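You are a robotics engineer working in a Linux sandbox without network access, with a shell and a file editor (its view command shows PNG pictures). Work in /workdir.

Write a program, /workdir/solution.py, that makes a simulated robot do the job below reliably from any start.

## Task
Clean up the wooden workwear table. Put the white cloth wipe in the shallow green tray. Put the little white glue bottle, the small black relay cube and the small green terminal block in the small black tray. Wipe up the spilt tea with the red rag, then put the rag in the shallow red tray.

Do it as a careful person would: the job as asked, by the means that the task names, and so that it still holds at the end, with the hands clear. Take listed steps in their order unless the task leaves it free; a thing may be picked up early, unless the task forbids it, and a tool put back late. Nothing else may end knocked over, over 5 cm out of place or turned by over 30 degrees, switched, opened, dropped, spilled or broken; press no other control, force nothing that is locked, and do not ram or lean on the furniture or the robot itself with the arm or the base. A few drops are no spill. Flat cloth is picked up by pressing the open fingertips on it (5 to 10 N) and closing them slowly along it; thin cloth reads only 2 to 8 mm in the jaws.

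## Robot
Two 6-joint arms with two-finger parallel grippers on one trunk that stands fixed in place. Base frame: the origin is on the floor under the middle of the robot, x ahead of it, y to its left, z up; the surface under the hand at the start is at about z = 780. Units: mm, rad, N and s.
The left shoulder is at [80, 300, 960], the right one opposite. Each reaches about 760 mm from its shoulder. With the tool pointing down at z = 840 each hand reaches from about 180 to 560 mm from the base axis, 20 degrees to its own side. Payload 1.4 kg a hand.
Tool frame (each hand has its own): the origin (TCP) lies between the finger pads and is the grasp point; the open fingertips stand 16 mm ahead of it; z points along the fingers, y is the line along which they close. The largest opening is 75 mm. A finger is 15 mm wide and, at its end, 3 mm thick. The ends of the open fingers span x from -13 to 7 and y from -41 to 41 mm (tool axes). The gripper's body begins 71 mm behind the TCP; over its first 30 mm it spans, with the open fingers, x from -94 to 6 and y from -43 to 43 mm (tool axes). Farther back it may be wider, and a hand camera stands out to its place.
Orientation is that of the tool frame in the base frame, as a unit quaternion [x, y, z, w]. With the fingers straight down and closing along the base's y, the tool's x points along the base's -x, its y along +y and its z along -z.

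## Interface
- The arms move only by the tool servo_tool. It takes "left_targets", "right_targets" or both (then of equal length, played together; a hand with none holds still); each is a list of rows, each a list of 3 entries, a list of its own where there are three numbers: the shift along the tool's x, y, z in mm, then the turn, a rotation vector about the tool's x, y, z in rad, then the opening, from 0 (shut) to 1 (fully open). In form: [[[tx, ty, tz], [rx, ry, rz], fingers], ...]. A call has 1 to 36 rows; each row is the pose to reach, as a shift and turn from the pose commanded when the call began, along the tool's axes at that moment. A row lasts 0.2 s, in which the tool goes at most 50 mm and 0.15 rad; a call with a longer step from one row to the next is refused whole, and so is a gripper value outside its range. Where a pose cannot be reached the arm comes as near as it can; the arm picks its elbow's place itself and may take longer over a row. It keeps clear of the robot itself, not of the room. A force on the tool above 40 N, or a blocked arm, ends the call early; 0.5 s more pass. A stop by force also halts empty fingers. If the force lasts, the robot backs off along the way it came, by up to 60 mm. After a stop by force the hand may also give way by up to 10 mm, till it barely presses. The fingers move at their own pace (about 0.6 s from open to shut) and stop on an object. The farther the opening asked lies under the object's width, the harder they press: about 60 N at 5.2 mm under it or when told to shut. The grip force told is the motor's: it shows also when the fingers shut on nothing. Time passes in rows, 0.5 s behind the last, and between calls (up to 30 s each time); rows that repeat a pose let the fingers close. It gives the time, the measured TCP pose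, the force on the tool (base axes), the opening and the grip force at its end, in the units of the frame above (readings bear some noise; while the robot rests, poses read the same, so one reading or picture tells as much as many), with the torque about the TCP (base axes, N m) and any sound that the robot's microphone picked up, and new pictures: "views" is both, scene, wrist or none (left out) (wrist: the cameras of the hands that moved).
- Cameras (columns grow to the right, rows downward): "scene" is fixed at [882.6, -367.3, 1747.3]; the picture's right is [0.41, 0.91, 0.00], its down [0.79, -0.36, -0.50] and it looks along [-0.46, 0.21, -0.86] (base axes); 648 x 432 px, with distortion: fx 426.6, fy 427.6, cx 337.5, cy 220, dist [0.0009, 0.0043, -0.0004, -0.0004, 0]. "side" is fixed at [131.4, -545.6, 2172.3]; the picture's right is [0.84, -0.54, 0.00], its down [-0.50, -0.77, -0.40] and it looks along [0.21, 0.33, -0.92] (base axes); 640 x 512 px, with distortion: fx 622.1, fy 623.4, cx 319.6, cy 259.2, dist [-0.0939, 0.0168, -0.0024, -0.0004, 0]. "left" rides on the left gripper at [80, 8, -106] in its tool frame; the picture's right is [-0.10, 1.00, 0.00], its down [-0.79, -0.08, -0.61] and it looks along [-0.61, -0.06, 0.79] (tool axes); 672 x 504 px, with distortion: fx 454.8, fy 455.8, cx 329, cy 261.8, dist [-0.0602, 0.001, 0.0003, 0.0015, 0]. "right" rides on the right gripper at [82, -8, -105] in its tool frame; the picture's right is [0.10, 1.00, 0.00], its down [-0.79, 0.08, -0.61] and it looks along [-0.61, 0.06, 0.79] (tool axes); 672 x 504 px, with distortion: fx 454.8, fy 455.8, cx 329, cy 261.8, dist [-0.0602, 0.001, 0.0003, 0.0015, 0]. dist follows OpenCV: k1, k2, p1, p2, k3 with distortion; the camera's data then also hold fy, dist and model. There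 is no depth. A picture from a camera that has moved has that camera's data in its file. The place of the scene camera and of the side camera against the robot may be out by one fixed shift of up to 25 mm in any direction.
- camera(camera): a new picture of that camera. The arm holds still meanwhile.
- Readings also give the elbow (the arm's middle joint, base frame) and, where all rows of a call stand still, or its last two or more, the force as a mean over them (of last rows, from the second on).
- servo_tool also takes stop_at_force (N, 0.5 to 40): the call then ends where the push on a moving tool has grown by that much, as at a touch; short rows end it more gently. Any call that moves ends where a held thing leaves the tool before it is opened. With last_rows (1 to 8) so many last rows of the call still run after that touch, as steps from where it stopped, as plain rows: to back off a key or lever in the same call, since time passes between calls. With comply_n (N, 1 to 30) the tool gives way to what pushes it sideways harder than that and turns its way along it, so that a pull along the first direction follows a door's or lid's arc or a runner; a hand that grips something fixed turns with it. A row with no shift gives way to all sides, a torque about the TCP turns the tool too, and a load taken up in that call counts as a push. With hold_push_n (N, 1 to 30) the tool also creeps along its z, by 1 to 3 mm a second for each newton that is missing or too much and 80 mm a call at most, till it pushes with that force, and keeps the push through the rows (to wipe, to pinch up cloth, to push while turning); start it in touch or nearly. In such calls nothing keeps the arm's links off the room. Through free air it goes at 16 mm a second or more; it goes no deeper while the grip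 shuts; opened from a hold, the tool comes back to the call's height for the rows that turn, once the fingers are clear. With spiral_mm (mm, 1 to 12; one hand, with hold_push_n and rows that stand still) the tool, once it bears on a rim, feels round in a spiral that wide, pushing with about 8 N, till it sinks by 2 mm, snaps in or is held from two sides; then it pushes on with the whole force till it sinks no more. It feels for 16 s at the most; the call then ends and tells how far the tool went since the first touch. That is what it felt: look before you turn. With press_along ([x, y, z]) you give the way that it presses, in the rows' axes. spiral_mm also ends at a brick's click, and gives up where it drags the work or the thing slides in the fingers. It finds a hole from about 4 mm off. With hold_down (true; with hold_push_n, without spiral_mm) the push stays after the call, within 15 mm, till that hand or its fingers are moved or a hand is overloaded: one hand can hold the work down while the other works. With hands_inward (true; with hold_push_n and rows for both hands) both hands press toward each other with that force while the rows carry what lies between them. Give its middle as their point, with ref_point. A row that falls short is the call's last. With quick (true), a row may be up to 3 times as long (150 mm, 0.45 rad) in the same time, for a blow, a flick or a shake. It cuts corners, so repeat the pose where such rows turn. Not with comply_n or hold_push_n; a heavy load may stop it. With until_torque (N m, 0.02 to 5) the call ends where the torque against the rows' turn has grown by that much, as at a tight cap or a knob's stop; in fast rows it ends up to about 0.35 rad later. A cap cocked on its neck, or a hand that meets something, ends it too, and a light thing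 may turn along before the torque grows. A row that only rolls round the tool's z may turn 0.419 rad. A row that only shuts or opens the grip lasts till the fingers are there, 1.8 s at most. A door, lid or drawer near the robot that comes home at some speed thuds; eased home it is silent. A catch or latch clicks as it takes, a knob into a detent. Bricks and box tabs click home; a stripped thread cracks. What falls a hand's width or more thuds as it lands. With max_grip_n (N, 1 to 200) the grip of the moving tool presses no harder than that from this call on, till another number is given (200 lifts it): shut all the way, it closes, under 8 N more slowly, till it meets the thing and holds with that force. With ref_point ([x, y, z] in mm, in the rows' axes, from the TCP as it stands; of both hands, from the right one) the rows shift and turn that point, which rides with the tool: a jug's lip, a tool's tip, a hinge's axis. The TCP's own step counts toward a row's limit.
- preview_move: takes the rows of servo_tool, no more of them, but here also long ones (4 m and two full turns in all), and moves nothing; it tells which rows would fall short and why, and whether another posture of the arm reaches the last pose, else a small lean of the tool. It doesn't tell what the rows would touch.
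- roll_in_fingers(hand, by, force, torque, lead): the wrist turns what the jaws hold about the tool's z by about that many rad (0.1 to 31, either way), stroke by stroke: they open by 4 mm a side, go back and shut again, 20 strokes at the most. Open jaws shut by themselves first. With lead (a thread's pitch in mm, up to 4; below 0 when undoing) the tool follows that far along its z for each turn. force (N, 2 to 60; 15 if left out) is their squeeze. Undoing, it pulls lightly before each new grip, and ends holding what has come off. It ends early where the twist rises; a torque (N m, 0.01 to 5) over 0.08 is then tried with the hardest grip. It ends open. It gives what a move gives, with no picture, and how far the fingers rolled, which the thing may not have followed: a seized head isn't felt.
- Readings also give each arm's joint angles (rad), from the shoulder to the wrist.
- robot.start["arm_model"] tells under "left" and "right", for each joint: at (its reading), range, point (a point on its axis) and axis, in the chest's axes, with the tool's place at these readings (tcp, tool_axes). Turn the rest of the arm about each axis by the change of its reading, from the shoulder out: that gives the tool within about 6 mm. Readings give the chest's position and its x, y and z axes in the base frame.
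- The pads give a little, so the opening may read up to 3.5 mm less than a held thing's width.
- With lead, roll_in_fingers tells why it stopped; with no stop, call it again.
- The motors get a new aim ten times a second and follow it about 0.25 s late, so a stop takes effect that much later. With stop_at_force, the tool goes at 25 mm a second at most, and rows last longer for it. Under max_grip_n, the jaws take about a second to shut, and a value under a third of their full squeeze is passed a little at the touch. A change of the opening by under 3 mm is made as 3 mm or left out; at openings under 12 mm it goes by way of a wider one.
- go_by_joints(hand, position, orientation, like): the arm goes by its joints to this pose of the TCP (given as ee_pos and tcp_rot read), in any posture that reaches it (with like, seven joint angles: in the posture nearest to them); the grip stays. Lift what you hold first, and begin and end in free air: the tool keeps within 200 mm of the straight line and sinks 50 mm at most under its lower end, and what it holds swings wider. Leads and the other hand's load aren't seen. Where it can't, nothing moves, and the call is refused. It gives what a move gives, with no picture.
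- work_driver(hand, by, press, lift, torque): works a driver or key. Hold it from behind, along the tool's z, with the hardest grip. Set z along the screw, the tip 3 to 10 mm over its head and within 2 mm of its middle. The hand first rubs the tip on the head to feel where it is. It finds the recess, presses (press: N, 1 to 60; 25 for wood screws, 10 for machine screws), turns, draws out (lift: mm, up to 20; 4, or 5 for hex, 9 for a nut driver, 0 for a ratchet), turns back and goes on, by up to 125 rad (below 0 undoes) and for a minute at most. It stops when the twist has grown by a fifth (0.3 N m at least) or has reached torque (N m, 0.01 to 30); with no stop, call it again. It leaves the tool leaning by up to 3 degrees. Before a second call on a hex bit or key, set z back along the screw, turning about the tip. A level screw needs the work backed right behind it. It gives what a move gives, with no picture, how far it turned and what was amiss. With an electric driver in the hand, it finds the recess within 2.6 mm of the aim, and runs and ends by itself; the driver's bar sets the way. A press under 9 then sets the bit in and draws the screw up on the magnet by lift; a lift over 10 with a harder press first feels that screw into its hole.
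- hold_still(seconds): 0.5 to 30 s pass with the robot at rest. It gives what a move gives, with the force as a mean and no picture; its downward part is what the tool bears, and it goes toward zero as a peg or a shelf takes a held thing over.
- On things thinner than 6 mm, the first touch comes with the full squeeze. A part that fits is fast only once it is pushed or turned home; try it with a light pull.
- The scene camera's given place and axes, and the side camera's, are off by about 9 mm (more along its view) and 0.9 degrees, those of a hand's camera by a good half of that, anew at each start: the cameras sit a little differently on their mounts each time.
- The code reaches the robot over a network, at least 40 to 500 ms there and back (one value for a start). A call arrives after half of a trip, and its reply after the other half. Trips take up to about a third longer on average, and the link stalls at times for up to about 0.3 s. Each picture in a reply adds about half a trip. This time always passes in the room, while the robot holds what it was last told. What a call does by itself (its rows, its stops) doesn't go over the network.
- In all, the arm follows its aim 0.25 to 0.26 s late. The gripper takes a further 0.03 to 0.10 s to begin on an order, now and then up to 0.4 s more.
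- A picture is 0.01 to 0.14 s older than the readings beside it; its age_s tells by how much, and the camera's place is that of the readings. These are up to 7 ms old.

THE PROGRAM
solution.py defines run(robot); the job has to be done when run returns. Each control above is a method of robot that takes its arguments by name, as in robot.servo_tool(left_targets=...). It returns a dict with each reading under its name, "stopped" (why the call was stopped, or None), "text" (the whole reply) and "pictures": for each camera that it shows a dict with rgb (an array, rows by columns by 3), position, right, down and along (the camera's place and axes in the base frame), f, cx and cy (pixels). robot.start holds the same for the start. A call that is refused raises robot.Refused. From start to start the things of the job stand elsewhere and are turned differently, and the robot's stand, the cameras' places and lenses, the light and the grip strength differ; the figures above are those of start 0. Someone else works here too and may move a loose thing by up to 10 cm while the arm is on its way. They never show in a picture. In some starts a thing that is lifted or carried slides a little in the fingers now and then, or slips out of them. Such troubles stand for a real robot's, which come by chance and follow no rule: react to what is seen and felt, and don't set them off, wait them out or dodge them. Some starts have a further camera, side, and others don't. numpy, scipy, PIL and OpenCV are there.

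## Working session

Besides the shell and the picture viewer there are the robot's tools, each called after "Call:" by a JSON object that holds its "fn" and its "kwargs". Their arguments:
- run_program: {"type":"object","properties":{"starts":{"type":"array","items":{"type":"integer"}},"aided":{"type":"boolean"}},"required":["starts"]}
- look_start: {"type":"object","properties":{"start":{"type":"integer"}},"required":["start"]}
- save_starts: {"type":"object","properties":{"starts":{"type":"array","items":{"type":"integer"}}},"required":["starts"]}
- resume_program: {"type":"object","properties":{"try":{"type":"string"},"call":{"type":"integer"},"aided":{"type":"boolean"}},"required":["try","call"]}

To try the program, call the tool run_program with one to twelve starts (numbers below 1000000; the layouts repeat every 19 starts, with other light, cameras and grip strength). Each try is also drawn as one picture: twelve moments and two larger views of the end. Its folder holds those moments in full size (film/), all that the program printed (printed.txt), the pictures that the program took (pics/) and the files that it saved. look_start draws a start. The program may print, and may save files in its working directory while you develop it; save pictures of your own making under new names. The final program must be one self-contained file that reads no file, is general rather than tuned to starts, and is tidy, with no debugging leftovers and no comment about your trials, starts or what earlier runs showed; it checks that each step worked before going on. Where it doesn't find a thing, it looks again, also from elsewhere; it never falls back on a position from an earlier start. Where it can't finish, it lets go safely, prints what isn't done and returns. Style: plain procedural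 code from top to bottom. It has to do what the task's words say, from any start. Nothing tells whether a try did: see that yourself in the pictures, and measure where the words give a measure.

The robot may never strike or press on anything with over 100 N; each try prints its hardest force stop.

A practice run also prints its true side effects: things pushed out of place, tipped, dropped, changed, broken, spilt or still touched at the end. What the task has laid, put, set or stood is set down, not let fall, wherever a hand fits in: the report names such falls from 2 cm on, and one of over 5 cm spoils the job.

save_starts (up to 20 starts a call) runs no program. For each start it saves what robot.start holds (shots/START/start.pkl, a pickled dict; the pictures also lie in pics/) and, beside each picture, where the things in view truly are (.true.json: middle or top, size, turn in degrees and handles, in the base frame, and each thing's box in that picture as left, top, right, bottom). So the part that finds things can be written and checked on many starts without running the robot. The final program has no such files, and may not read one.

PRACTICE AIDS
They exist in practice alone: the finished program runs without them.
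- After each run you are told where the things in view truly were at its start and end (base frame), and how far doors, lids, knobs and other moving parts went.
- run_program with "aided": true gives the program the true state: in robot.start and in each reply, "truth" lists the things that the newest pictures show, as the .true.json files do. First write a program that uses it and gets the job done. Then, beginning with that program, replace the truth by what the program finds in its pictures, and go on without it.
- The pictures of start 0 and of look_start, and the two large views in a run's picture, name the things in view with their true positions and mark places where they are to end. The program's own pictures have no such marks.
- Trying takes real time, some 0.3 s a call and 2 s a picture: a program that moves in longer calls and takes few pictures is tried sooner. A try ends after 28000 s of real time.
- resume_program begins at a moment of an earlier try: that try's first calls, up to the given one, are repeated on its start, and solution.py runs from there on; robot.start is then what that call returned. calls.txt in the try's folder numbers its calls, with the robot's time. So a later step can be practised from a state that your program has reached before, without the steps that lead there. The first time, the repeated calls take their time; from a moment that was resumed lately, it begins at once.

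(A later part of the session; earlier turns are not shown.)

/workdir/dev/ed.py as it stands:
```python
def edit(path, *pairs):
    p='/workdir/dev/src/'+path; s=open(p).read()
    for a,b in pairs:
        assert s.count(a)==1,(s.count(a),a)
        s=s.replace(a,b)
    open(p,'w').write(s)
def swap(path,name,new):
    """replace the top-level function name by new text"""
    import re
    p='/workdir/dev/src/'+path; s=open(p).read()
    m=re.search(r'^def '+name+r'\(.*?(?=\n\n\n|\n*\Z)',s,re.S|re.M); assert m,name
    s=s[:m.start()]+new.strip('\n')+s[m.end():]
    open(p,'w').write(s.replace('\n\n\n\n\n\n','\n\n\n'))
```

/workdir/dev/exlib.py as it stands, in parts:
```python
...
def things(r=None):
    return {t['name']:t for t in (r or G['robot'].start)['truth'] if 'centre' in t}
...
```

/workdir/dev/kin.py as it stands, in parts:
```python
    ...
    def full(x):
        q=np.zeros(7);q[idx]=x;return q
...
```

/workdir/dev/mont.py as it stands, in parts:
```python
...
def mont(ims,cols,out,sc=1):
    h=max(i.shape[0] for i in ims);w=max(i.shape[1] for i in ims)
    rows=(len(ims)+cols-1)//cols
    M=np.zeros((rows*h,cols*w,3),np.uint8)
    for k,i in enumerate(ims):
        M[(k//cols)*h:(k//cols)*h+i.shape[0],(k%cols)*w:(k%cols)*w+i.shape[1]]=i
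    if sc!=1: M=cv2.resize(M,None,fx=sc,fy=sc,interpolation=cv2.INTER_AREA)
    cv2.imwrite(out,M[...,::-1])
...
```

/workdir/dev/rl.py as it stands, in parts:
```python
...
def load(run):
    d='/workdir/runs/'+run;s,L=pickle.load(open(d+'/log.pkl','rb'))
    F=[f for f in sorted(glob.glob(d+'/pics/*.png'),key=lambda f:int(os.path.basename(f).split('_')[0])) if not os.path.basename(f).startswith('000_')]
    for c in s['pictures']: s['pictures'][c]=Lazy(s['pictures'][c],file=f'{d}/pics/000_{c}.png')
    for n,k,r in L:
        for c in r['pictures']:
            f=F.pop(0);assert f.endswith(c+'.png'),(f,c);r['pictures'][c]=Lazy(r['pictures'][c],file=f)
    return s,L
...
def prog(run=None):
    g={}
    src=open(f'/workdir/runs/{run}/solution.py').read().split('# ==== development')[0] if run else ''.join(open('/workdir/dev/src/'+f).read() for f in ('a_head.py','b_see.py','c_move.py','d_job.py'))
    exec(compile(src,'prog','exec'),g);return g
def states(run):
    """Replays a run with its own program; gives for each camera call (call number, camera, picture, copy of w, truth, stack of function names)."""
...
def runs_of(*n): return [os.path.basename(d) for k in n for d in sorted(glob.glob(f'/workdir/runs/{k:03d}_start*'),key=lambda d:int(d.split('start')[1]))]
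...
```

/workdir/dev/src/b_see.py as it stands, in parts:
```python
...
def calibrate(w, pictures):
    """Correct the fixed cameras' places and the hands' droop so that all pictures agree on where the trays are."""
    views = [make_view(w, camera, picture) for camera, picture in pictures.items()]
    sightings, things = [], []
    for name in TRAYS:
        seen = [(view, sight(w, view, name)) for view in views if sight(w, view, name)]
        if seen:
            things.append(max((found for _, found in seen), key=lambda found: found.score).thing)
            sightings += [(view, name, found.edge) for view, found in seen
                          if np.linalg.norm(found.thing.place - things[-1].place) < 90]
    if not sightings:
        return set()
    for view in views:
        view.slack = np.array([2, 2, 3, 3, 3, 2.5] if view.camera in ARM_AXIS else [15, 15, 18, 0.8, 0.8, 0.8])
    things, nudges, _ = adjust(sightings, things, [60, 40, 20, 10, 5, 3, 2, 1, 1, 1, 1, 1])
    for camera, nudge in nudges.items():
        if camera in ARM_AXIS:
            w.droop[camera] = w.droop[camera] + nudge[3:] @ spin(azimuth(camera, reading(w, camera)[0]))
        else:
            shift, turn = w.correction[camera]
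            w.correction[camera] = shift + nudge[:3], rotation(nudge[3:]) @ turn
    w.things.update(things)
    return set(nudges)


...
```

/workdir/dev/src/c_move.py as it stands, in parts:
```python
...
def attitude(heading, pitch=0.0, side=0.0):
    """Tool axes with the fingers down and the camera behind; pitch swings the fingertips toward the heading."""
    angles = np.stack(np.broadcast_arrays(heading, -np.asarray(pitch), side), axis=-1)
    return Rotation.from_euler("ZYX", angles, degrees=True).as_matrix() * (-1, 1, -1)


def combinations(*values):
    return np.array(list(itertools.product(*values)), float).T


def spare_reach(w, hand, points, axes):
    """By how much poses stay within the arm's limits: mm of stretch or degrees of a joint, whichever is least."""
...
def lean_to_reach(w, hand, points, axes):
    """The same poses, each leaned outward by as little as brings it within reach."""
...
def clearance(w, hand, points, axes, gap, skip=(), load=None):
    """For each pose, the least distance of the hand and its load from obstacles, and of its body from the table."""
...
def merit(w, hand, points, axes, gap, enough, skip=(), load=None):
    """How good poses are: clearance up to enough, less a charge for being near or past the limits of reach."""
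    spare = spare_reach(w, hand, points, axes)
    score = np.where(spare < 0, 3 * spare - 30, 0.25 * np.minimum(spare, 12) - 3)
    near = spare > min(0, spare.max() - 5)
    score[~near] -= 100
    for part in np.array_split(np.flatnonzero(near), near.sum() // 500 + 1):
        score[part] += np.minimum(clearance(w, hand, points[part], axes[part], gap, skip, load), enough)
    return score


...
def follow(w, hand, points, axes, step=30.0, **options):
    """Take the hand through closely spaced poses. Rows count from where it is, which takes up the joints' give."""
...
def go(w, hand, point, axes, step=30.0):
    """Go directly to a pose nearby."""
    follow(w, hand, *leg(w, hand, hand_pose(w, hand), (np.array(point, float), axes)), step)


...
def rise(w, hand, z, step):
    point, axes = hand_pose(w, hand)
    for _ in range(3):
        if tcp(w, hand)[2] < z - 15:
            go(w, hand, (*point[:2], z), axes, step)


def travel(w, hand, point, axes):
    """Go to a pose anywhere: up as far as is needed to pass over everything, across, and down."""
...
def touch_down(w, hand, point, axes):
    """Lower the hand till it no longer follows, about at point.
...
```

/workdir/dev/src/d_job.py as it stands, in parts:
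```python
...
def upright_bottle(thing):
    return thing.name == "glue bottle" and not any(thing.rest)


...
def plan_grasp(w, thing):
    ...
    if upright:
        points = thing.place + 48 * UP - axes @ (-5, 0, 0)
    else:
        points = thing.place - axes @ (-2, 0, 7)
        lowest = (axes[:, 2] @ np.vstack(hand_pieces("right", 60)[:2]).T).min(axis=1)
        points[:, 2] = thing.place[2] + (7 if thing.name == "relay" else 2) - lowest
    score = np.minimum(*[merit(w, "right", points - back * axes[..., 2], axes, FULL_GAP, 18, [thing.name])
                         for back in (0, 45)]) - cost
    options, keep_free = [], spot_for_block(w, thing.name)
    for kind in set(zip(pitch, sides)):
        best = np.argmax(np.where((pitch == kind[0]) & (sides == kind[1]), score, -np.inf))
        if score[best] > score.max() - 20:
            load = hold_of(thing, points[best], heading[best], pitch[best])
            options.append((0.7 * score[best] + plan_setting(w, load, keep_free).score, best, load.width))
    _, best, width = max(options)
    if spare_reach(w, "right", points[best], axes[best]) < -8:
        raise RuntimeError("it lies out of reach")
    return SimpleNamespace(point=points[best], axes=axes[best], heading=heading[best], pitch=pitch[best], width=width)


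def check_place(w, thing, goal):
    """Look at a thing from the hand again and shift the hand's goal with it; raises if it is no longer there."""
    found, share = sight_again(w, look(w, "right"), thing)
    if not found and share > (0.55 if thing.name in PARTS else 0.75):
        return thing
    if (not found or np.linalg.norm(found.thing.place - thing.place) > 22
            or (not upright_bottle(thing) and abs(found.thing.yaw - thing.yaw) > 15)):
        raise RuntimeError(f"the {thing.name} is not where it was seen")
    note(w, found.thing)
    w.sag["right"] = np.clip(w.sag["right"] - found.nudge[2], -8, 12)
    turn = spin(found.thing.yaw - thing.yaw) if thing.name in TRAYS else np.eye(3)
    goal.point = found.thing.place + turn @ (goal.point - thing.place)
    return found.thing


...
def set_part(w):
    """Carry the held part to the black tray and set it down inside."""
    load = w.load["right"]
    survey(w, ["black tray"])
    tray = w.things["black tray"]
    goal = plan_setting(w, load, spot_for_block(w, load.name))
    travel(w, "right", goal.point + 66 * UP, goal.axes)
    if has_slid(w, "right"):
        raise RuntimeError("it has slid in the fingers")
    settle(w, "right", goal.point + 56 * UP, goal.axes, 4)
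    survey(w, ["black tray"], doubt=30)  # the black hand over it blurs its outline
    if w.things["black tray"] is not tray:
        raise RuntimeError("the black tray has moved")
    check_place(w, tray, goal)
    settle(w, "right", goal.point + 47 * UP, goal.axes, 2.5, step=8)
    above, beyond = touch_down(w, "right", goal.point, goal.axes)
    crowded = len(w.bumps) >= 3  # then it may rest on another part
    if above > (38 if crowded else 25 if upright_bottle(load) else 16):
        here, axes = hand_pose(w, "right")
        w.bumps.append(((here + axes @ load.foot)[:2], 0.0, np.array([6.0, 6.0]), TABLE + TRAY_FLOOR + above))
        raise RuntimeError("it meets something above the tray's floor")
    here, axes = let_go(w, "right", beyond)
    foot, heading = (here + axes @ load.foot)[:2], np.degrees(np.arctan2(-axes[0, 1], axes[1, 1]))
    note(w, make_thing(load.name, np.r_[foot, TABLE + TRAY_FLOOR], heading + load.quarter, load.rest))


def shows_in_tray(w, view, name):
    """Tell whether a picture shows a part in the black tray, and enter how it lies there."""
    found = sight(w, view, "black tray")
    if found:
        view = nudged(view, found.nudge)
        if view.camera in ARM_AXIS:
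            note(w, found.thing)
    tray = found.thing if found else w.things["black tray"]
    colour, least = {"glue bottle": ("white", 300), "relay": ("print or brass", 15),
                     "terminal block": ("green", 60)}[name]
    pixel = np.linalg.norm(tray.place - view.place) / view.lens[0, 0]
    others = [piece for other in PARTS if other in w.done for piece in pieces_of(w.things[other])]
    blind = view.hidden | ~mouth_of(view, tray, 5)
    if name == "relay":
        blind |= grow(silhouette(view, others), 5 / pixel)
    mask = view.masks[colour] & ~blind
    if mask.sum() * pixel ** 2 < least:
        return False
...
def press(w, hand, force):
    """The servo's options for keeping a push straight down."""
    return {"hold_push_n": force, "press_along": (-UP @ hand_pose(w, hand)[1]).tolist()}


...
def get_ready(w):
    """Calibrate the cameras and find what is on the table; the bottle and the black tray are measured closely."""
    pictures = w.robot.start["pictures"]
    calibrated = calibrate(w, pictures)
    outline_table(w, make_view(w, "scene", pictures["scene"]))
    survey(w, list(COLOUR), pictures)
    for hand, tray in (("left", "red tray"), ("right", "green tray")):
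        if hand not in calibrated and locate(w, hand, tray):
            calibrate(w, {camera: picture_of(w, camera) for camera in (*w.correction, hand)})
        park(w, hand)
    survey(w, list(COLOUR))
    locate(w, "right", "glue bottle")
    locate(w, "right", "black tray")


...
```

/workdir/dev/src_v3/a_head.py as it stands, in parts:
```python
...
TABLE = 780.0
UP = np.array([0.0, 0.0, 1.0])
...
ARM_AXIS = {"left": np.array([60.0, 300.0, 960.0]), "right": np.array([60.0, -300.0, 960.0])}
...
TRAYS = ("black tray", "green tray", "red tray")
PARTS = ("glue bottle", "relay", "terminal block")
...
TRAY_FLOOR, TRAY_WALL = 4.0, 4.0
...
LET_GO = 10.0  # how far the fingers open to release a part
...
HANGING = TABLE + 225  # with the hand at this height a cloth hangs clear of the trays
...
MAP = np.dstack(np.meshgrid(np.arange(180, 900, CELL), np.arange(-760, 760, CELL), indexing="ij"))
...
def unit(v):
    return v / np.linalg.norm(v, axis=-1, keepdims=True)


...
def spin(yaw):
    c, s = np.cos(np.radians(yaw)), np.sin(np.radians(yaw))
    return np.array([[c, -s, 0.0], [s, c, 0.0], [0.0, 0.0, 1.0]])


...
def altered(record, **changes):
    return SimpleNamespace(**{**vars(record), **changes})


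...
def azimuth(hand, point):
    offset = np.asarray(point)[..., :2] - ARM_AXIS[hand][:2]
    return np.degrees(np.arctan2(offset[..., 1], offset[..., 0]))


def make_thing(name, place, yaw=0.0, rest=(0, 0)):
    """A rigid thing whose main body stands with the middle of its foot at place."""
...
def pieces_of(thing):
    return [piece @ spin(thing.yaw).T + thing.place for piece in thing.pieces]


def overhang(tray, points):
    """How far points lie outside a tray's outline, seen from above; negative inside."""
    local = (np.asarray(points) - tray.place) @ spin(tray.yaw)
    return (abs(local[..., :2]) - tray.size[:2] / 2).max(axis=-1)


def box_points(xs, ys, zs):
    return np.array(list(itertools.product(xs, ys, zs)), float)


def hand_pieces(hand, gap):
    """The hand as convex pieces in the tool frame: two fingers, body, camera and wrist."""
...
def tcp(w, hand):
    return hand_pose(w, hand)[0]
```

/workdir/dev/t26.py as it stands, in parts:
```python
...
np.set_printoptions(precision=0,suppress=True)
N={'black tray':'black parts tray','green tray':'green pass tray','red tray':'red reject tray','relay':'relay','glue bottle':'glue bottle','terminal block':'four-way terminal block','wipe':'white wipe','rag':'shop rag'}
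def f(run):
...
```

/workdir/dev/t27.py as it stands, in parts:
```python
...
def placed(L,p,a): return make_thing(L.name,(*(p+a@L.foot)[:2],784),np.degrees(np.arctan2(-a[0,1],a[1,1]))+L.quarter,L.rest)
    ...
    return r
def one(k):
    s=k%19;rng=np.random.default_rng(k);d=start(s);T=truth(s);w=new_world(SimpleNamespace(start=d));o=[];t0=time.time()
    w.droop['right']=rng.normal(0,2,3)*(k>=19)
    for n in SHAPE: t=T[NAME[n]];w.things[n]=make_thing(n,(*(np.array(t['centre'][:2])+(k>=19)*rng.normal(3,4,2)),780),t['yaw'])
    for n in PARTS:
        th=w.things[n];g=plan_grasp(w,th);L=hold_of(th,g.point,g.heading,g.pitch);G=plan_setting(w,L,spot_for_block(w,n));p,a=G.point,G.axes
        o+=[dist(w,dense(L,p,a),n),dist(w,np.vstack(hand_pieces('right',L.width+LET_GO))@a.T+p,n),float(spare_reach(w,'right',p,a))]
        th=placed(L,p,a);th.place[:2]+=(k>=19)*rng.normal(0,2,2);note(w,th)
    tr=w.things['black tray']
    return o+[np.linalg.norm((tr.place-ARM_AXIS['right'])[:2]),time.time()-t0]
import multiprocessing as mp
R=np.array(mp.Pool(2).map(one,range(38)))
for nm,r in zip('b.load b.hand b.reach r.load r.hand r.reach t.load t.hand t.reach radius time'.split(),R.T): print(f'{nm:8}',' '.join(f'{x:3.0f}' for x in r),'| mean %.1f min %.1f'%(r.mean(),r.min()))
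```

```bash
cd /workdir/dev; cat > va.py <<'E'
def hold_of(thing, point, heading, pitch):
    quarter = 90 * round((thing.yaw - heading) / 90)
    ahead = (thing.place - point) @ spin(heading)[:, 0]
    body = make_thing(thing.name, (ahead, 0, thing.place[2] - point[2]), quarter, thing.rest)
    axes, corners = attitude(0, pitch), np.vstack(pieces_of(body))
    width = np.ptp(corners[:, 1])
    shell = box_points(*map(np.linspace, corners.min(axis=0) - (3, 3, 0), corners.max(axis=0) + (3, 3, 0), (7, 3, 2)))
    if thing.name == "glue bottle":
        shell = corners[::3] + 4 * unit((corners[::3] - body.place) * (1, 1, 0))
    return SimpleNamespace(name=thing.name, rest=thing.rest, quarter=quarter, width=width, least_gap=width / 3,
                           points=shell @ axes, foot=body.place @ axes, up=UP @ axes,
                           taken_at=(point, attitude(heading, pitch)))
E
cat va.py > vb.py; cat >> vb.py <<'E'
EN=float(sys.argv[2]);WT=float(sys.argv[3]);FAR=float(sys.argv[4]);AWAY=float(sys.argv[5])
SLOTS=box_points(np.linspace(-44, 44, 17), np.linspace(-24, 24, 9), (0,))
def settings(w, load, enough):
    tray = w.things["black tray"]
    upright = upright_bottle(load)
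    roll, pitch, side = combinations(range(-75, 76, 15), range(0, 56, 5), (0,) if upright else (-15, 0, 15))
    axes = attitude(azimuth("right", tray.place) + roll, pitch, side)
    tilt = np.degrees(np.arccos(np.clip((axes @ load.up)[:, 2], -1, 1)))
    axes, tilt, pitch = (a[tilt < (3 if upright else 19)] for a in (axes, tilt, pitch))
    shell = np.vstack(hand_pieces("right", load.width)[:2] + [load.points])
    offsets = np.c_[-(axes @ load.foot)[:, :2], TRAY_FLOOR - (axes[:, 2] @ shell.T).min(axis=1)]
    slots = tray.place + SLOTS @ spin(tray.yaw).T
    points = (slots[:, None] + offsets).reshape(-1, 3)
    axes = np.tile(axes, (len(slots), 1, 1))
    score = merit(w, "right", points, axes, load.width + LET_GO, enough, [load.name], load)
    score += np.minimum(spare_reach(w, "right", points + 55 * UP, axes) + 12, 0)
    score -= np.resize(0.12 * tilt + 0.04 * pitch, len(score))
    return points, axes, score, slots
def spot_for_block(w, name):
    if name == "terminal block": return None
    block = hold_of(make_thing("terminal block", (3, 0, -18)), np.zeros(3), 0, 30)
    points, axes, score, slots = settings(w, block, 14)
    spot = slots[score.argmax()*len(slots)//len(score)]
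    groups = score.reshape(len(slots) * 11, -1)
    best = groups.argmax(axis=1) + np.arange(len(groups)) * groups.shape[1]
    best = best[np.argsort(-score[best])[:400]]
    points, axes, score = points[best], axes[best], score[best]
    room = np.minimum(clearance(w, "right", points, axes, block.width + LET_GO, [name, block.name], block), 14)
    out = []
    for slot in slots:
        there = altered(w, things={name: make_thing(name, slot + TRAY_FLOOR * UP, w.things['black tray'].yaw)})
        out.append((score + np.minimum(clearance(there, "right", points, axes, block.width + LET_GO, (), block) - room, 0)).max())
    return WT*np.array(out) + AWAY * np.linalg.norm(slots - spot, axis=1)
def plan_setting(w, load, bonus=None):
    points, axes, score, slots = settings(w, load, 14 if bonus is None else EN)
    tray = w.things["black tray"]
    if bonus is not None:
        if upright_bottle(load): bonus = bonus + FAR * (slots - tray.place) @ spin(azimuth("right", tray.place))[:, 0]
        score += np.repeat(bonus, len(score) // len(slots))
    best = score.argmax()
    return SimpleNamespace(point=points[best], axes=axes[best], score=score[best])
E
time python3 t27.py va.py; time python3 t27.py vb.py 7 1 0.1 0.03
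```

```text
b.load    14  14  19  13  13  13  14  19  13  14  14  13  13  13  14  13  14  14  13  14  14  19  13  13  13  14  19  13  14  14  13  13  13  14  20  14  19  13 | mean 14.4 min 13.2
b.hand     8   9   8   9   9  10   7   9  10   9   8   8  10   9   9   8   8   9   9   8   9   8   9   9  10   9  10  10   9   8   8   9   9   8   7   8   9   8 | mean 8.6 min 6.8
b.reach   16  18  10  16  25  15  11   4  13  17  15  11  10  12  14   7  14  13  14  23  20   9  24  15  16  12  13  19  17  12  12  11  12  24   3  11  14  24 | mean 14.3 min 3.3
r.load     7  13  11  12  12  11   8  14  12  11  10  16  13  11  18  10  14  13  14   9  12  11  12  12  11  18   1  12  11  10  16  19  10  19  14  11   3  12 | mean 12.0 min 1.5
r.hand     5   7   7   8  11   9   2   8   7   8   6   7  12  10   8  11   7   8   7   5   7   7   7   9   9  10  -1   7   7   6   7   9   8   7   8   7  -0   8 | mean 7.2 min -0.5
r.reach   23  17  19  25  21  16  19  32  17  19  23  19  16  14  12  16  41  15  17  28  35  15  12  12  17  13  41  32  19  24  22  15  13  28  15  11  17  27 | mean 20.4 min 11.2
t.load    20  -2   5   6   7  13  15  -2   4  12  14   5   3   8   5   7   4   5   7  20  10  -2   9   6  13   7  14   7   6  12   8   1   7   3  -2  13   9   9 | mean 7.5 min -2.0
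t.hand    14   1   1   3   4   7   7   0   4   7   9   5   3   4   0   3   4   2   3  14   0  -1   6   3   9   2   5   7   2   9   5  -0   4   3  -1   9   7   4 | mean 4.5 min -0.7
t.reach   28  18  34  51  29  75  16  12  50  13  11  14  25  31  12  18  14  11  62  36  31  13  36  19  85  14  12  48  13  21  30  48  24  44  12  34  14  39 | mean 28.8 min 11.3
radius   582 605 660 564 610 563 665 572 556 598 605 612 632 589 584 653 589 657 546 582 610 670 567 604 566 659 584 555 599 608 614 633 595 586 659 597 661 553 | mean 603.8 min 545.7
time       6   6   2   9   6  10   2   9  11   7   6   6   4   8   9   3   8   2  13   8   7   2   9   7  10   2   6  13   7   6   7   4   8   8   2   8   2  11 | mean 6.7 min 1.9
b.load    14  14  19  13  13  13  14  19  13  14  14  13  13  13  14  19  14  14  13  14  14  19  13  13  13  14  13  13  14  14  13  13  13   8  20  13  14  13 | mean 14.1 min 7.8
b.hand     8   9   8   9   9  10   7   9  10   9   8   8  10   9   9   7   8   9   9   8   9   8   9   9  10   9   9  10   9   8   8   9   9   4   7   6   9   8 | mean 8.5 min 3.8
b.reach   16  18  15  18  25  15  11   4  13  17  15  13  10  12  14   9  14  13  14  24  20  12  26  15  16  12  17  19  17  12  12  11  12  15   3  12   8  24 | mean 14.6 min 3.3
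r.load     5   6  13  -3   5   5   8  10   5   5   7  11   7  -2   8   8   5   5   4   7   7  11   1   5   4   8   6   5   7   6   6  10  -1  12  11   0   6   3 | mean 5.9 min -2.9
r.hand     6   5   8   2   2   3   2   7   3   4   6   7   5   1   4   5   3   2   3   6   6   7   2   5   3   3   3   2   4   3   8   8   1   8  11  -1   0   2 | mean 4.2 min -0.5
r.reach   37  19  19  14  12  15  19  15  27  10  17  13  11  19  32  12  32  12  29  46  23  15  17  12  16   3  16  27  30  12  12  26  19  14  29  21  18  18 | mean 19.5 min 2.9
t.load    21  20  -1  19  18  17  15  10  18  20  21   5  14  20  16  13  13  14  17  19  20  -2  14  14  16  15  17  18  20  20  12   9  19  21   6  15  14  18 | mean 15.2 min -1.6
t.hand    11  14  -0  14  14  13   7   7  14  13  13   3   7  14  12   7  14  10  14  13  14  -1  11  10  13  11   7  15  13  13   9   4  14  13   4  14  10  13 | mean 10.6 min -0.7
t.reach   29  25  22  35  14  53  16  19  14  26  22  16  29  34  15  24  28  10  47  36  29  13  21  29  33   4   5  20  26  17  15  23  34  23  12  18   4  15 | mean 22.4 min 4.2
radius   582 605 660 564 610 563 665 572 556 598 605 612 632 589 584 653 589 657 546 582 610 670 567 604 566 659 584 555 599 608 614 633 595 586 659 597 661 553 | mean 603.8 min 545.7
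time       9   8   4  11   7  12   3  11  13   8   7   7   5   9   9   4   9   4  13   8   7   3   8   7  10   3   6  12   7   7   6   4   8   8   3   8   3  11 | mean 7.5 min 2.9
real	2m8.883s
user	4m9.413s
sys	0m3.185s

real	2m23.088s
user	4m39.639s
sys	0m3.053s
```

```bash
cd /workdir/dev; sed -i 's/points, axes, score, slots = settings(w, block, 14)/points, axes, score, slots = settings(w, block, BE)/; s/block), 14)$/block), BE)/; s/^SLOTS=/BE=float(sys.argv[6])\nSLOTS=/' vb.py; python3 - <<'E'
s=open('t27.py').read()
s=s.replace("def one(k):\n    s=k%19;","def one(k):\n    im=np.full((220,240,3),255,np.uint8);s=k%19;")
s=s.replace("        th=placed(L,p,a);th.place","""        tr=w.things['black tray'];F=spin(azimuth('right',tr.place));px=lambda q:cv2.convexHull(((120,100)-((q-tr.place)@F)[:,1::-1]*1.3).astype(np.int32))
        col={'glue bottle':(0,0,255),'relay':(0,0,0),'terminal block':(0,160,0)}[n]
        cv2.polylines(im,[px(pieces_of(tr)[0])],True,(90,90,90));cv2.fillPoly(im,[px(pieces_of(placed(L,p,a))[0])],col)
        for f in hand_pieces('right',L.width+LET_GO)[:2]: q=f@a.T+p;cv2.polylines(im,[px(q[q[:,2]<q[:,2].min()+38])],True,col)
        cv2.putText(im,'%s p%.0f %.0f/%.0f'%(n[0],np.degrees(np.arccos(-a[2,2])),o[-3],o[-2]),(0,186+14*PARTS.index(n)),0,0.4,col);cv2.putText(im,str(k),(0,12),0,0.45,(255,0,0))
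        th=placed(L,p,a);th.place""")
s=s.replace("time.time()-t0]","time.time()-t0],im")
s=s.replace("R=np.array(mp.Pool(2).map(one,range(38)))","R,I=zip(*mp.Pool(2).map(one,range(38)));R=np.array(R);mont(list(I[:24]),8,'m.png')")
s=s.replace("print(f'{nm:8}'","'reach' in nm or print(f'{nm:8}'")
open('t27.py','w').write(s)
E
time python3 t27.py vb.py 8 0.6 0.1 0.05 9
```

```text
b.load    14  14  19  13  13  13  14  20  13  14  14  19  19  13  14  20  14  14  13  14  14  19  13  13  13  14  13  13  14  14  13  13  13  14  24  14  19  13 | mean 14.9 min 13.2
b.hand     9   9   8   9   9  10  12   9  10   9   8   9   9   9   9  10   8   9   9   9   9   8   9   9  10   9   9  10   9   8   8   9   9   9  13   8   9   8 | mean 9.1 min 7.6
r.load     8  12  13  13  12  11   8  14  17  11  10  11  11  11   8  13   5   5  12   7   7  13  14  12  11   8  12  13   7  10   6  13  13   8  13  10  19  13 | mean 10.8 min 4.8
r.hand     6  10   8  11  11   9   2   8   8   8   6   9  13  13   4  11   3   2   8   4   6   8  10   9   9   3   7   9   4   6   8  10  10   4  11   7   8  10 | mean 7.7 min 1.8
t.load    18  12  -1   7   7  13  15  -2   9  12  14   7   5   5  16  11  13  14  10  20  20  -2   7   6  13  15   8   8  20  12  12   4   7  19   6  12   6   7 | mean 10.1 min -2.0
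t.hand    12   9  -0   6   4   7   7   0   6   7   9   4   0   2  12   2  14  10   6  14  14  -1   5   3   9  11   1   7  13   9   9   1   4  13   2   7   2   7 | mean 6.5 min -0.7
radius   582 605 660 564 610 563 665 572 556 598 605 612 632 589 584 653 589 657 546 582 610 670 567 604 566 659 584 555 599 608 614 633 595 586 659 597 661 553 | mean 603.8 min 545.7
time       7   8   3  11   7  11   3  11  12   8   7   7   5   9  10   4   9   3  14   9   9   4   9   8  11   3   7  13   8   7   7   5   9   9   3   9   3  12 | mean 7.8 min 3.2
real	2m29.797s
user	4m53.071s
sys	0m3.023s
```

View /workdir/dev/m.png

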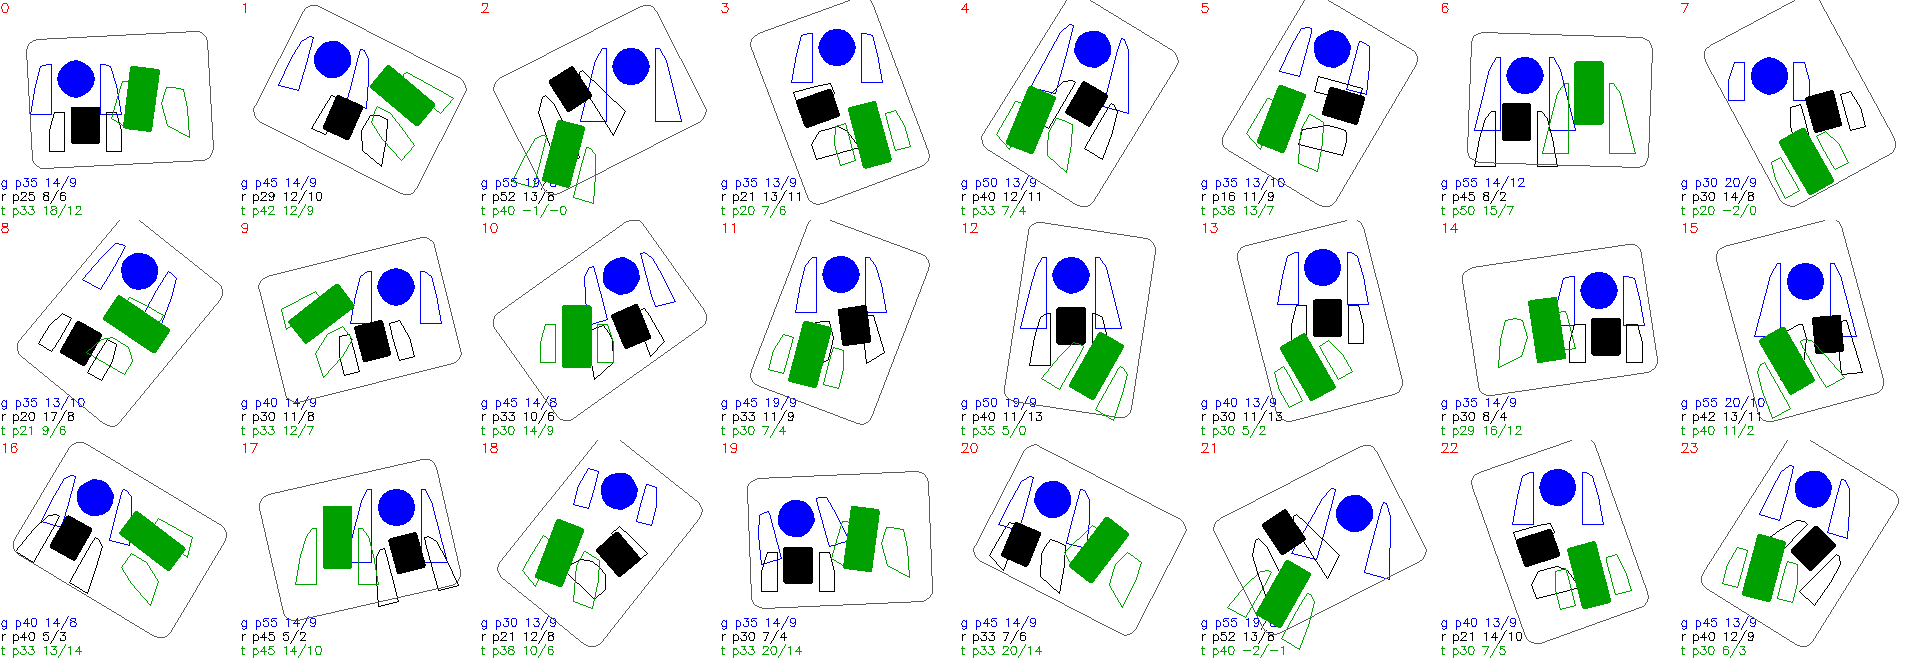

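```bash
cd /workdir/dev; python3 - <<'E'
s=open('vb.py').read()
s+='''
KN=float(sys.argv[7])
def worth(room,enough): return np.minimum(room,enough)+np.minimum(room-KN,0)
def merit(w, hand, points, axes, gap, enough, skip=(), load=None):
    spare = spare_reach(w, hand, points, axes)
    score = np.where(spare < 0, 3 * spare - 30, 0.25 * np.minimum(spare, 12) - 3)
    near = spare > min(0, spare.max() - 5)
    score[~near] -= 100
    for part in np.array_split(np.flatnonzero(near), near.sum() // 500 + 1):
        score[part] += worth(clearance(w, hand, points[part], axes[part], gap, skip, load), enough)
    return score
'''
s=s.replace('room = np.minimum(clearance(w, "right", points, axes, block.width + LET_GO, [name, block.name], block), BE)','room = worth(clearance(w, "right", points, axes, block.width + LET_GO, [name, block.name], block), BE)')
s=s.replace('np.minimum(clearance(there, "right", points, axes, block.width + LET_GO, (), block) - room, 0)','np.minimum(worth(clearance(there, "right", points, axes, block.width + LET_GO, (), block),BE) - room, 0)')
open('vc.py','w').write(s)
E
python3 t27.py vc.py 7 0.8 0.15 0.05 10 4;  python3 t27.py vc.py 6 1 0.2 0.08 8 3; python3 t27.py vc.py 5 1 0.2 0.05 10 3
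```

```text
b.load    14  14  19  13  13  13  14  20  13  14  14  13  19  13  14  13  14  14  13   8  14  19  13  13  13  14  13  14  14  14  13  13  13  14  20  14  14  13 | mean 14.2 min 7.8
b.hand     8   9   8   9   9  10   7   9  10   9   8   8   9   9   9   8   8   9   9   9   9   8   9   9  10   9   9   8   9   8   8   9   9   8   7   8   9   8 | mean 8.6 min 6.8
r.load     5  10  11   8   8  11   8   8  11   5  10  11  10   7   8   8  10   5   7  13   7  11  14  11  11   8   9   9   7  10   6  10   8   8  11   8   3   7 | mean 8.7 min 2.9
r.hand     4   6   7   4   6   9   2   7   7   4   6   8   8   5   4   5   6   2   5  10   6   7  10   7   9   3   5   6   7   6   8   8   5   5  11   5   2   4 | mean 6.0 min 1.5
t.load    20  14   5  12  13  13  15  10  11  20  14  11  10  12  16  13  13  14  13  20  20   4   7  12  13  15  10  13  16  12  12   9  12  19   6  13  14  14 | mean 12.9 min 3.7
t.hand    14  10   1   9  10   7   7   6   8  13   9   7   6   6  12   7  10  10   9  14  14   0   5   9   9  11   3  10  10   9   9   4   7  13   4  10  10   9 | mean 8.5 min 0.2
radius   582 605 660 564 610 563 665 572 556 598 605 612 632 589 584 653 589 657 546 582 610 670 567 604 566 659 584 555 599 608 614 633 595 586 659 597 661 553 | mean 603.8 min 545.7
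time       8   8   4  10   7  11   3  11  12   9   7   7   5   9  10   4  10   4  14   9   8   3   9   8  11   3   7  13   8   7   7   5   9   9   3   9   3  13 | mean 7.9 min 3.2
b.load     8   8  19  13  13  13  14  19  13  14  14  13  13  13  14  13  14  14  13   8   8  19   8  13  13  14   8   8  14  14  13  13  13   8  24  14  14  13 | mean 13.1 min 7.8
b.hand     9   5   8   9   9  10   7   9  10   7   8   8  10   9   9   8   8   9   9   9   5   8   5   9  10   7   4   4   7   8   8   9   9   4   6   6   9   8 | mean 7.7 min 3.8
r.load    13  10   2   8   8   7   8   9   7   7  10  11  10   7   8   9   5   5   4  13  10   2   9   7  10  11  11   7   6   8   6  10   8  12  10   6   3   7 | mean 8.0 min 1.8
r.hand     6   5  -1   4   6   5   2   5   2   4   6   5   6   5   4   6   3   2   3   7   5   1   8   6   4   3   6   6   4   6   8   5   5   8   7   5   2   4 | mean 4.8 min -0.6
t.load    18  20  13  12  13  13  15  12  18  20  14  11  10  12  16  13  13  14  17  19  19  10  14  12  13  15  13  16  20  13  12  10  12  21   7  19  14  14 | mean 14.4 min 6.5
t.hand    12  14   8   9  10   8   7   7  14  13   9   7   7   6  12   7  14  10  14  13  14   8  11  10  11  11   9  12  13   9   9   6   7  13   4  12  10   9 | mean 9.9 min 3.6
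radius   582 605 660 564 610 563 665 572 556 598 605 612 632 589 584 653 589 657 546 582 610 670 567 604 566 659 584 555 599 608 614 633 595 586 659 597 661 553 | mean 603.8 min 545.7
time       8   8   3  11   8  11   3  11  12   8   7   7   6   9  10   4   9   4  15   9   8   3  10   8  11   3   7  14   9   7   7   5   9   9   3   9   3  13 | mean 8.0 min 3.2
b.load     8   8  19   8   8  13  14  20  13   8  14  13  13  13   8  13  13  14  13   8   8  19   8  13   8  14   8   8   8  14  13  13  13   8  24  13  14  13 | mean 12.1 min 7.8
b.hand     4   5   8   9   4  10   7   9  10   5   8   8  10   9   4   6   3   9   4   9   5   8   5   9   5   7   4   4   5   8   8   7   9   4   6   3   9   8 | mean 6.7 min 3.4
r.load    11  10   2   8   8   4   8   8   5   9   7  11  10   7   8   8   6   5   7  12  10   4   8   7  10  11   6   4   9   8   2   6   8   5  10   6   3   7 | mean 7.3 min 2.3
r.hand     6   5  -1   4   6   4   2   7   3   6   6   5   6   5   8   5   5   2   6   5   5   1   6   6   4   3   3   7   6   6   3   4   6   8   7   5   2   4 | mean 4.8 min -0.6
t.load    21  20  13  12  14  14  15  10  18  16  21  11  10  13  20  13  21  14  19  20  19  15  20  12  13  15  13  14  20  13  16  11  13  20   7  19  14  14 | mean 15.3 min 6.5
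t.hand    13  14   8  10  11  11   7   6  14  12  13   7   7  10  14  10  16  10  12  14  14   7  13  10  11  11   9  12  13   9  13   9   9  12   4  13  10   9 | mean 10.7 min 3.6
radius   582 605 660 564 610 563 665 572 556 598 605 612 632 589 584 653 589 657 546 582 610 670 567 604 566 659 584 555 599 608 614 633 595 586 659 597 661 553 | mean 603.8 min 545.7
time       8   8   3  11   8  11   3  11  13   9   7   7   6  10  10   4   9   4  14   9   8   4  10   8  11   3   7  13   8   7   7   5  10   9   3   9   3  12 | mean 8.0 min 3.2
```

```bash
cd /workdir/dev; cat ed.py; ls src*
```

```text
def edit(path, *pairs):
    p='/workdir/dev/src/'+path; s=open(p).read()
    for a,b in pairs:
        assert s.count(a)==1,(s.count(a),a)
        s=s.replace(a,b)
    open(p,'w').write(s)
def swap(path,name,new):
    """replace the top-level function name by new text"""
    import re
    p='/workdir/dev/src/'+path; s=open(p).read()
    m=re.search(r'^def '+name+r'\(.*?(?=\n\n\n|\n*\Z)',s,re.S|re.M); assert m,name
    s=s[:m.start()]+new.strip('\n')+s[m.end():]
    open(p,'w').write(s.replace('\n\n\n\n\n\n','\n\n\n'))
src:
a_head.py
b_see.py
c_move.py
d_job.py

src_v1:
a_head.py
b_see.py
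c_move.py
d_job.py

src_v2:
a_head.py
b_see.py
c_move.py
d_job.py

src_v3:
a_head.py
b_see.py
c_move.py
d_job.py
```

```bash
cd /workdir/dev; cp -r src src_v4; cat > e2.py <<'E'
from ed import *
swap('d_job.py','hold_of','''
def hold_of(thing, point, heading, pitch):
    """How a part sits in the tool frame once the pads have shut on it and squared it up; its shell has a margin."""
    quarter = 90 * round((thing.yaw - heading) / 90)
    ahead = (thing.place - point) @ spin(heading)[:, 0]
    body = make_thing(thing.name, (ahead, 0, thing.place[2] - point[2]), quarter, thing.rest)
    axes, corners = attitude(0, pitch), np.vstack(pieces_of(body))
    width = np.ptp(corners[:, 1])
    if upright_bottle(thing):
        shell = corners[::3] + 4 * unit((corners[::3] - body.place) * (1, 1, 0))
    else:
        low, high = corners.min(axis=0) - (3, 3, 0), corners.max(axis=0) + (3, 3, 0)
        shell = box_points(*map(np.linspace, low, high, (7, 3, 2)))
    return SimpleNamespace(name=thing.name, rest=thing.rest, quarter=quarter, width=width, least_gap=width / 3,
                           points=shell @ axes, foot=body.place @ axes, up=UP @ axes,
                           taken_at=(point, attitude(heading, pitch)))


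def slots_of(tray):
    """The spots on a tray's floor at which a part may be set."""
    grid = box_points(np.linspace(-44, 44, 17), np.linspace(-24, 24, 9), (TRAY_FLOOR,))
    return tray.place + grid @ spin(tray.yaw).T


def ways_to_set(w, load, enough):
    """For each slot of the black tray and each roll of the hand, the best pose for setting a held part down."""
    tray = w.things["black tray"]
    upright, slots, rolls = upright_bottle(load), slots_of(tray), range(-75, 76, 15)
    roll, pitch, side = combinations(rolls, range(0, 56, 5), (0,) if upright else (-15, 0, 15))
    axes = attitude(azimuth("right", tray.place) + roll, pitch, side)
    tilt = np.degrees(np.arccos(np.clip((axes @ load.up)[:, 2], -1, 1)))
    axes, tilt, pitch = (a[tilt < (3 if upright else 19)] for a in (axes, tilt, pitch))
    shell = np.vstack(hand_pieces("right", load.width)[:2] + [load.points])
    offsets = np.c_[-(axes @ load.foot)[:, :2], -(axes[:, 2] @ shell.T).min(axis=1)]
    points, axes = (slots[:, None] + offsets).reshape(-1, 3), np.tile(axes, (len(slots), 1, 1))
    score = merit(w, "right", points, axes, load.width + LET_GO, enough, [load.name], load)
    score += np.minimum(spare_reach(w, "right", points + 55 * UP, axes) + 12, 0)
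    score -= np.resize(0.12 * tilt + 0.04 * pitch, len(score))
    leans = len(offsets) // len(rolls)
    best = score.reshape(-1, leans).argmax(axis=1) + np.arange(0, len(score), leans)
    return points[best], axes[best], score[best]
''')
swap('d_job.py','plan_setting','''
def rate_slots(w, name):
    """For each slot that a part may take, how much room that leaves for the terminal block, which comes last."""
    tray = w.things["black tray"]
    slots = slots_of(tray)
    if name == "terminal block":
        return np.zeros(len(slots))
    block = hold_of(make_thing("terminal block", (3, 0, -18)), np.zeros(3), 0, 30)
    ways = ways_to_set(w, block, 10)
    points, axes, score = (a[np.argsort(-ways[2])[:400]] for a in ways)
    gap = block.width + LET_GO
    before = worth(clearance(w, "right", points, axes, gap, [name, block.name], block), 10)
    rates = 0.05 * np.linalg.norm((slots - points[0] - axes[0] @ block.foot)[:, :2], axis=1)
    for k, slot in enumerate(slots):
        taken = altered(w, things={name: make_thing(name, slot, tray.yaw)})
        after = worth(clearance(taken, "right", points, axes, gap, (), block), 10)
        rates[k] += 0.8 * (score + np.minimum(after - before, 0)).max()
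    if name == "glue bottle":  # it stands in the way of the hand, so it goes to the far side
        rates += 0.15 * (slots - tray.place) @ spin(azimuth("right", tray.place))[:, 0]
    return rates
''')
swap('d_job.py','spot_for_block','''
def plan_setting(w, load, rates):
    """The best way to set a held part down in the black tray, given how its slots are rated."""
    points, axes, score = ways_to_set(w, load, 14 if load.name == "terminal block" else 7)
    score += np.repeat(rates, len(score) // len(rates))
    best = score.argmax()
    return SimpleNamespace(point=points[best], axes=axes[best], score=score[best])
''')
edit('d_job.py',
 ('options, keep_free = [], spot_for_block(w, thing.name)','options, rates = [], rate_slots(w, thing.name)'),
 ('plan_setting(w, load, keep_free).score','plan_setting(w, load, rates).score'),
 ('plan_setting(w, load, spot_for_block(w, load.name))','plan_setting(w, load, rate_slots(w, load.name))'),
 ('''    if (not found or np.linalg.norm(found.thing.place - thing.place) > 22
''','''    limit = 35 if found and found.score > 0.6 and thing.name in TRAYS else 22
    if (not found or np.linalg.norm(found.thing.place - thing.place) > limit
'''),
 ('(("left", "red tray"), ("right", "green tray"))','(("right", "green tray"), ("left", "red tray"))'),
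)
swap('d_job.py','mop','''
def plan_mopping(w, wet):
    """A path to and fro over the wet points, in lanes that run round the left arm's axis, and the hand's attitude."""
    middle = np.r_[wet.mean(axis=0), TABLE]
    frame = spin(azimuth("left", middle))
    local = (wet - middle[:2]) @ frame[:2, :2]
    low, high = local.min(axis=0) - (10, 40), local.max(axis=0) + (10, 45)
    lanes, stroke = np.linspace(low[0], high[0], 2 * int((high[0] - low[0]) / 36) + 2), np.linspace(high[1], low[1], 30)
    track = middle + np.vstack([box_points((x,), stroke[::(-1) ** k], (4,)) for k, x in enumerate(lanes)]) @ frame.T
    open_table = np.all([overhang(w.things[tray], track) > 25 for tray in TRAYS if tray in w.things], axis=0)
    farthest = middle + frame @ (high[0] + 10, 0, 17)
    options = []
    for roll in range(-90, 91, 15):
        axes = lean_to_reach(w, "left", farthest[None], attitude([azimuth("left", middle) + roll]))[0]
        path = track - axes @ (0, 0, 15)
        free = open_table & (clearance(w, "left", path, np.tile(axes, (len(path), 1, 1)), 5) > 12)
        lean = np.degrees(np.arccos(min(-axes[2, 2], 1)))
        options.append((200 * free.mean() - 3 * max(lean - 30, 0) - 0.3 * abs(roll), path[free], axes))
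    return max(options, key=lambda option: option[0])[1:]


def mop(w, wet):
    """Draw the rag over the wet points, pressing it lightly on the table."""
    path, axes = plan_mopping(w, wet)
    if len(path) < 2:
        raise RuntimeError("there is no room to mop")
    travel(w, "left", (*path[0, :2], HANGING - 25), axes)
    go(w, "left", path[0] + 40 * UP, axes, step=16)
    touch_down(w, "left", path[0], axes)
    steps = [np.linspace(a, b, int(np.linalg.norm(b - a) / 4) + 1, endpoint=False) for a, b in zip(path, path[1:])]
    for part in np.array_split(np.vstack(steps), 3):
        part[:, 2] = tcp(w, "left")[2]
        follow(w, "left", part, np.tile(axes, (len(part), 1, 1)), step=16, **press(w, "left", 3))
    rise(w, "left", TABLE + 70, step=15)
    rise(w, "left", HANGING - 25, step=20)
''')
edit('c_move.py',
 ('''def merit(w, hand, points, axes, gap, enough, skip=(), load=None):
    """How good poses are: clearance up to enough, less a charge for being near or past the limits of reach."""
''','''def worth(room, enough):
    """What a clearance is worth: its first millimetres count double, and those beyond enough not at all."""
    return np.minimum(room, enough) + np.minimum(room - 4, 0)


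def merit(w, hand, points, axes, gap, enough, skip=(), load=None):
    """How good poses are: the worth of their clearance, less a charge for being near or past the limits of reach."""
'''),
 ('score[part] += np.minimum(clearance(','score[part] += worth(clearance('))
edit('b_see.py',
 ('''    """Correct the fixed cameras' places and the hands' droop so that all pictures agree on where the trays are."""
''','''    """Correct the fixed cameras' places and the hands' droop so that all pictures agree on where the trays are.

    The fixed cameras follow the right hand, which does the fine work; without a picture of that hand's they stay.
    """
'''),
 ('''        view.slack = np.array([2, 2, 3, 3, 3, 2.5] if view.camera in ARM_AXIS else [15, 15, 18, 0.8, 0.8, 0.8])
''','''        if view.camera in ARM_AXIS:
            view.slack = np.array([2, 2, 3, 3, 3, 2.5])
        else:
            view.slack = np.array([15, 15, 18, 0.8, 0.8, 0.8]) * (1 if "right" in pictures else 0.05)
'''))
E
python3 e2.py; sed -i 's/spot_for_block(w,n)/rate_slots(w,n)/' t27.py; python3 t27.py -
cat > t28.py <<'E'
import rl,sys,numpy as np
from scipy.spatial.transform import Rotation
g=rl.prog();globals().update({k:v for k,v in g.items() if not k.startswith('__')})
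seen=set()
for run in rl.runs_of(10,9,8):
    if run[4:] in seen: continue
    seen.add(run[4:])
    w=[s[3] for s in rl.states(run) if 'wipe_up_tea' in s[5]][-1]
    if 'tea' not in w.things: continue
    wet=MAP[w.things['tea'].patch];path,axes=plan_mopping(w,wet)
    e=Rotation.from_matrix(spin(-azimuth('left',wet.mean(0)))@axes*(-1,1,-1)).as_euler('ZYX',degrees=True)*(1,-1,1)
    A=np.tile(axes,(len(path),1,1))
    print(run,'r %.0f'%np.linalg.norm(wet.mean(0)-(60,300)),e.round(),len(path),'clear %.0f'%clearance(w,'left',path,A,5).min(),'spare %.0f'%spare_reach(w,'left',path,A).min())
E
python3 t28.py
```

```text
b.load    14  14  19  13  13  13  14  20  13  14  14  13  19  13  14  13  13  14  13   8  14  19  13  13  13  14  13  13  14  14  13  13  13  14  20  13  14  13 | mean 14.1 min 7.8
b.hand     8   9   8   9   9  10   7   9  10   9   8   8   9   9   9   8   9   9   9   9   9   8   9   9  10   9   9  10   9   8   8   9   9   8   7   9   9   8 | mean 8.7 min 6.8
r.load     5   7  11   3   8  11   8   9   7   8  10  11  10   7   8   8   3   5   7  13   7  11  14   7  11   8   9  13   6  10   6  10   8   8  11   5   3   7 | mean 8.3 min 2.9
r.hand     4   5   7   5   5   9   2   5   3   5   6   9   8   5   4   5   5   2   5  10   6   7  10   5   9   3   5  10   5   6   8   8   6   5  11   5   2   4 | mean 5.8 min 1.5
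t.load    20  20   1  13  13  12  15  10  18  20  14  11  10  13  16  13  13  14  14  20  20   4   7  12  13  15  10   9  16  12  12   9  13  19   6  13  14  12 | mean 13.1 min 0.9
t.hand    14  14   3  12   9   6   7   7  14  13   9   6   6  10  12   7  10  10  10  14  14   1   5  10   9  11   3   7  10   9   7   4   9  13   4  10  10  10 | mean 8.9 min 0.5
radius   582 605 660 564 610 563 665 572 556 598 605 612 632 589 584 653 589 657 546 582 610 670 567 604 566 659 584 555 599 608 614 633 595 586 659 597 661 553 | mean 603.8 min 545.7
time      10  10   5  12   9  13   5  13  15  11   9   9   7  11  12   6  11   5  16  11  10   5  11  10  14   5   9  16  10   9  10   7  12  11   5  12   5  16 | mean 9.9 min 4.9
010_start3 r 554 [ 0. 32. -0.] 168 clear 13 spare 14
010_start4 r 603 [ 79.  11. -45.] 153 clear 12 spare 11
010_start9 r 544 [-0. 26.  0.] 120 clear 18 spare 12
010_start10 r 535 [-0. 29.  0.] 180 clear 26 spare 11
010_start12 r 601 [ 90.  -0. -32.] 170 clear 12 spare 7
010_start14 r 558 [-90.  -0.  29.] 180 clear 13 spare 5
010_start16 r 553 [-0. 35.  0.] 168 clear 13 spare 13
010_start18 r 563 [ 77.   7. -29.] 170 clear 12 spare 7
009_start2 r 551 [-0. 30.  0.] 170 clear 13 spare 13
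009_start6 r 534 [-0. 26.  0.] 169 clear 13 spare 13
009_start11 r 506 [ 0. 23.  0.] 172 clear 12 spare 11
009_start13 r 492 [-0. 21.  0.] 179 clear 17 spare 12
009_start15 r 550 [ 0. 36. -0.] 179 clear 13 spare 12
009_start17 r 534 [ 0. 26. -0.] 175 clear 12 spare 9
008_start0 r 578 [-77.   7.  29.] 180 clear 12 spare 9
008_start1 r 554 [ 0. 34. -0.] 176 clear 12 spare 13
008_start5 r 551 [-0. 29.  0.] 178 clear 12 spare 12
008_start7 r 505 [ 0. 21.  0.] 179 clear 14 spare 8
008_start8 r 556 [ 0. 33. -0.] 180 clear 21 spare 14
```

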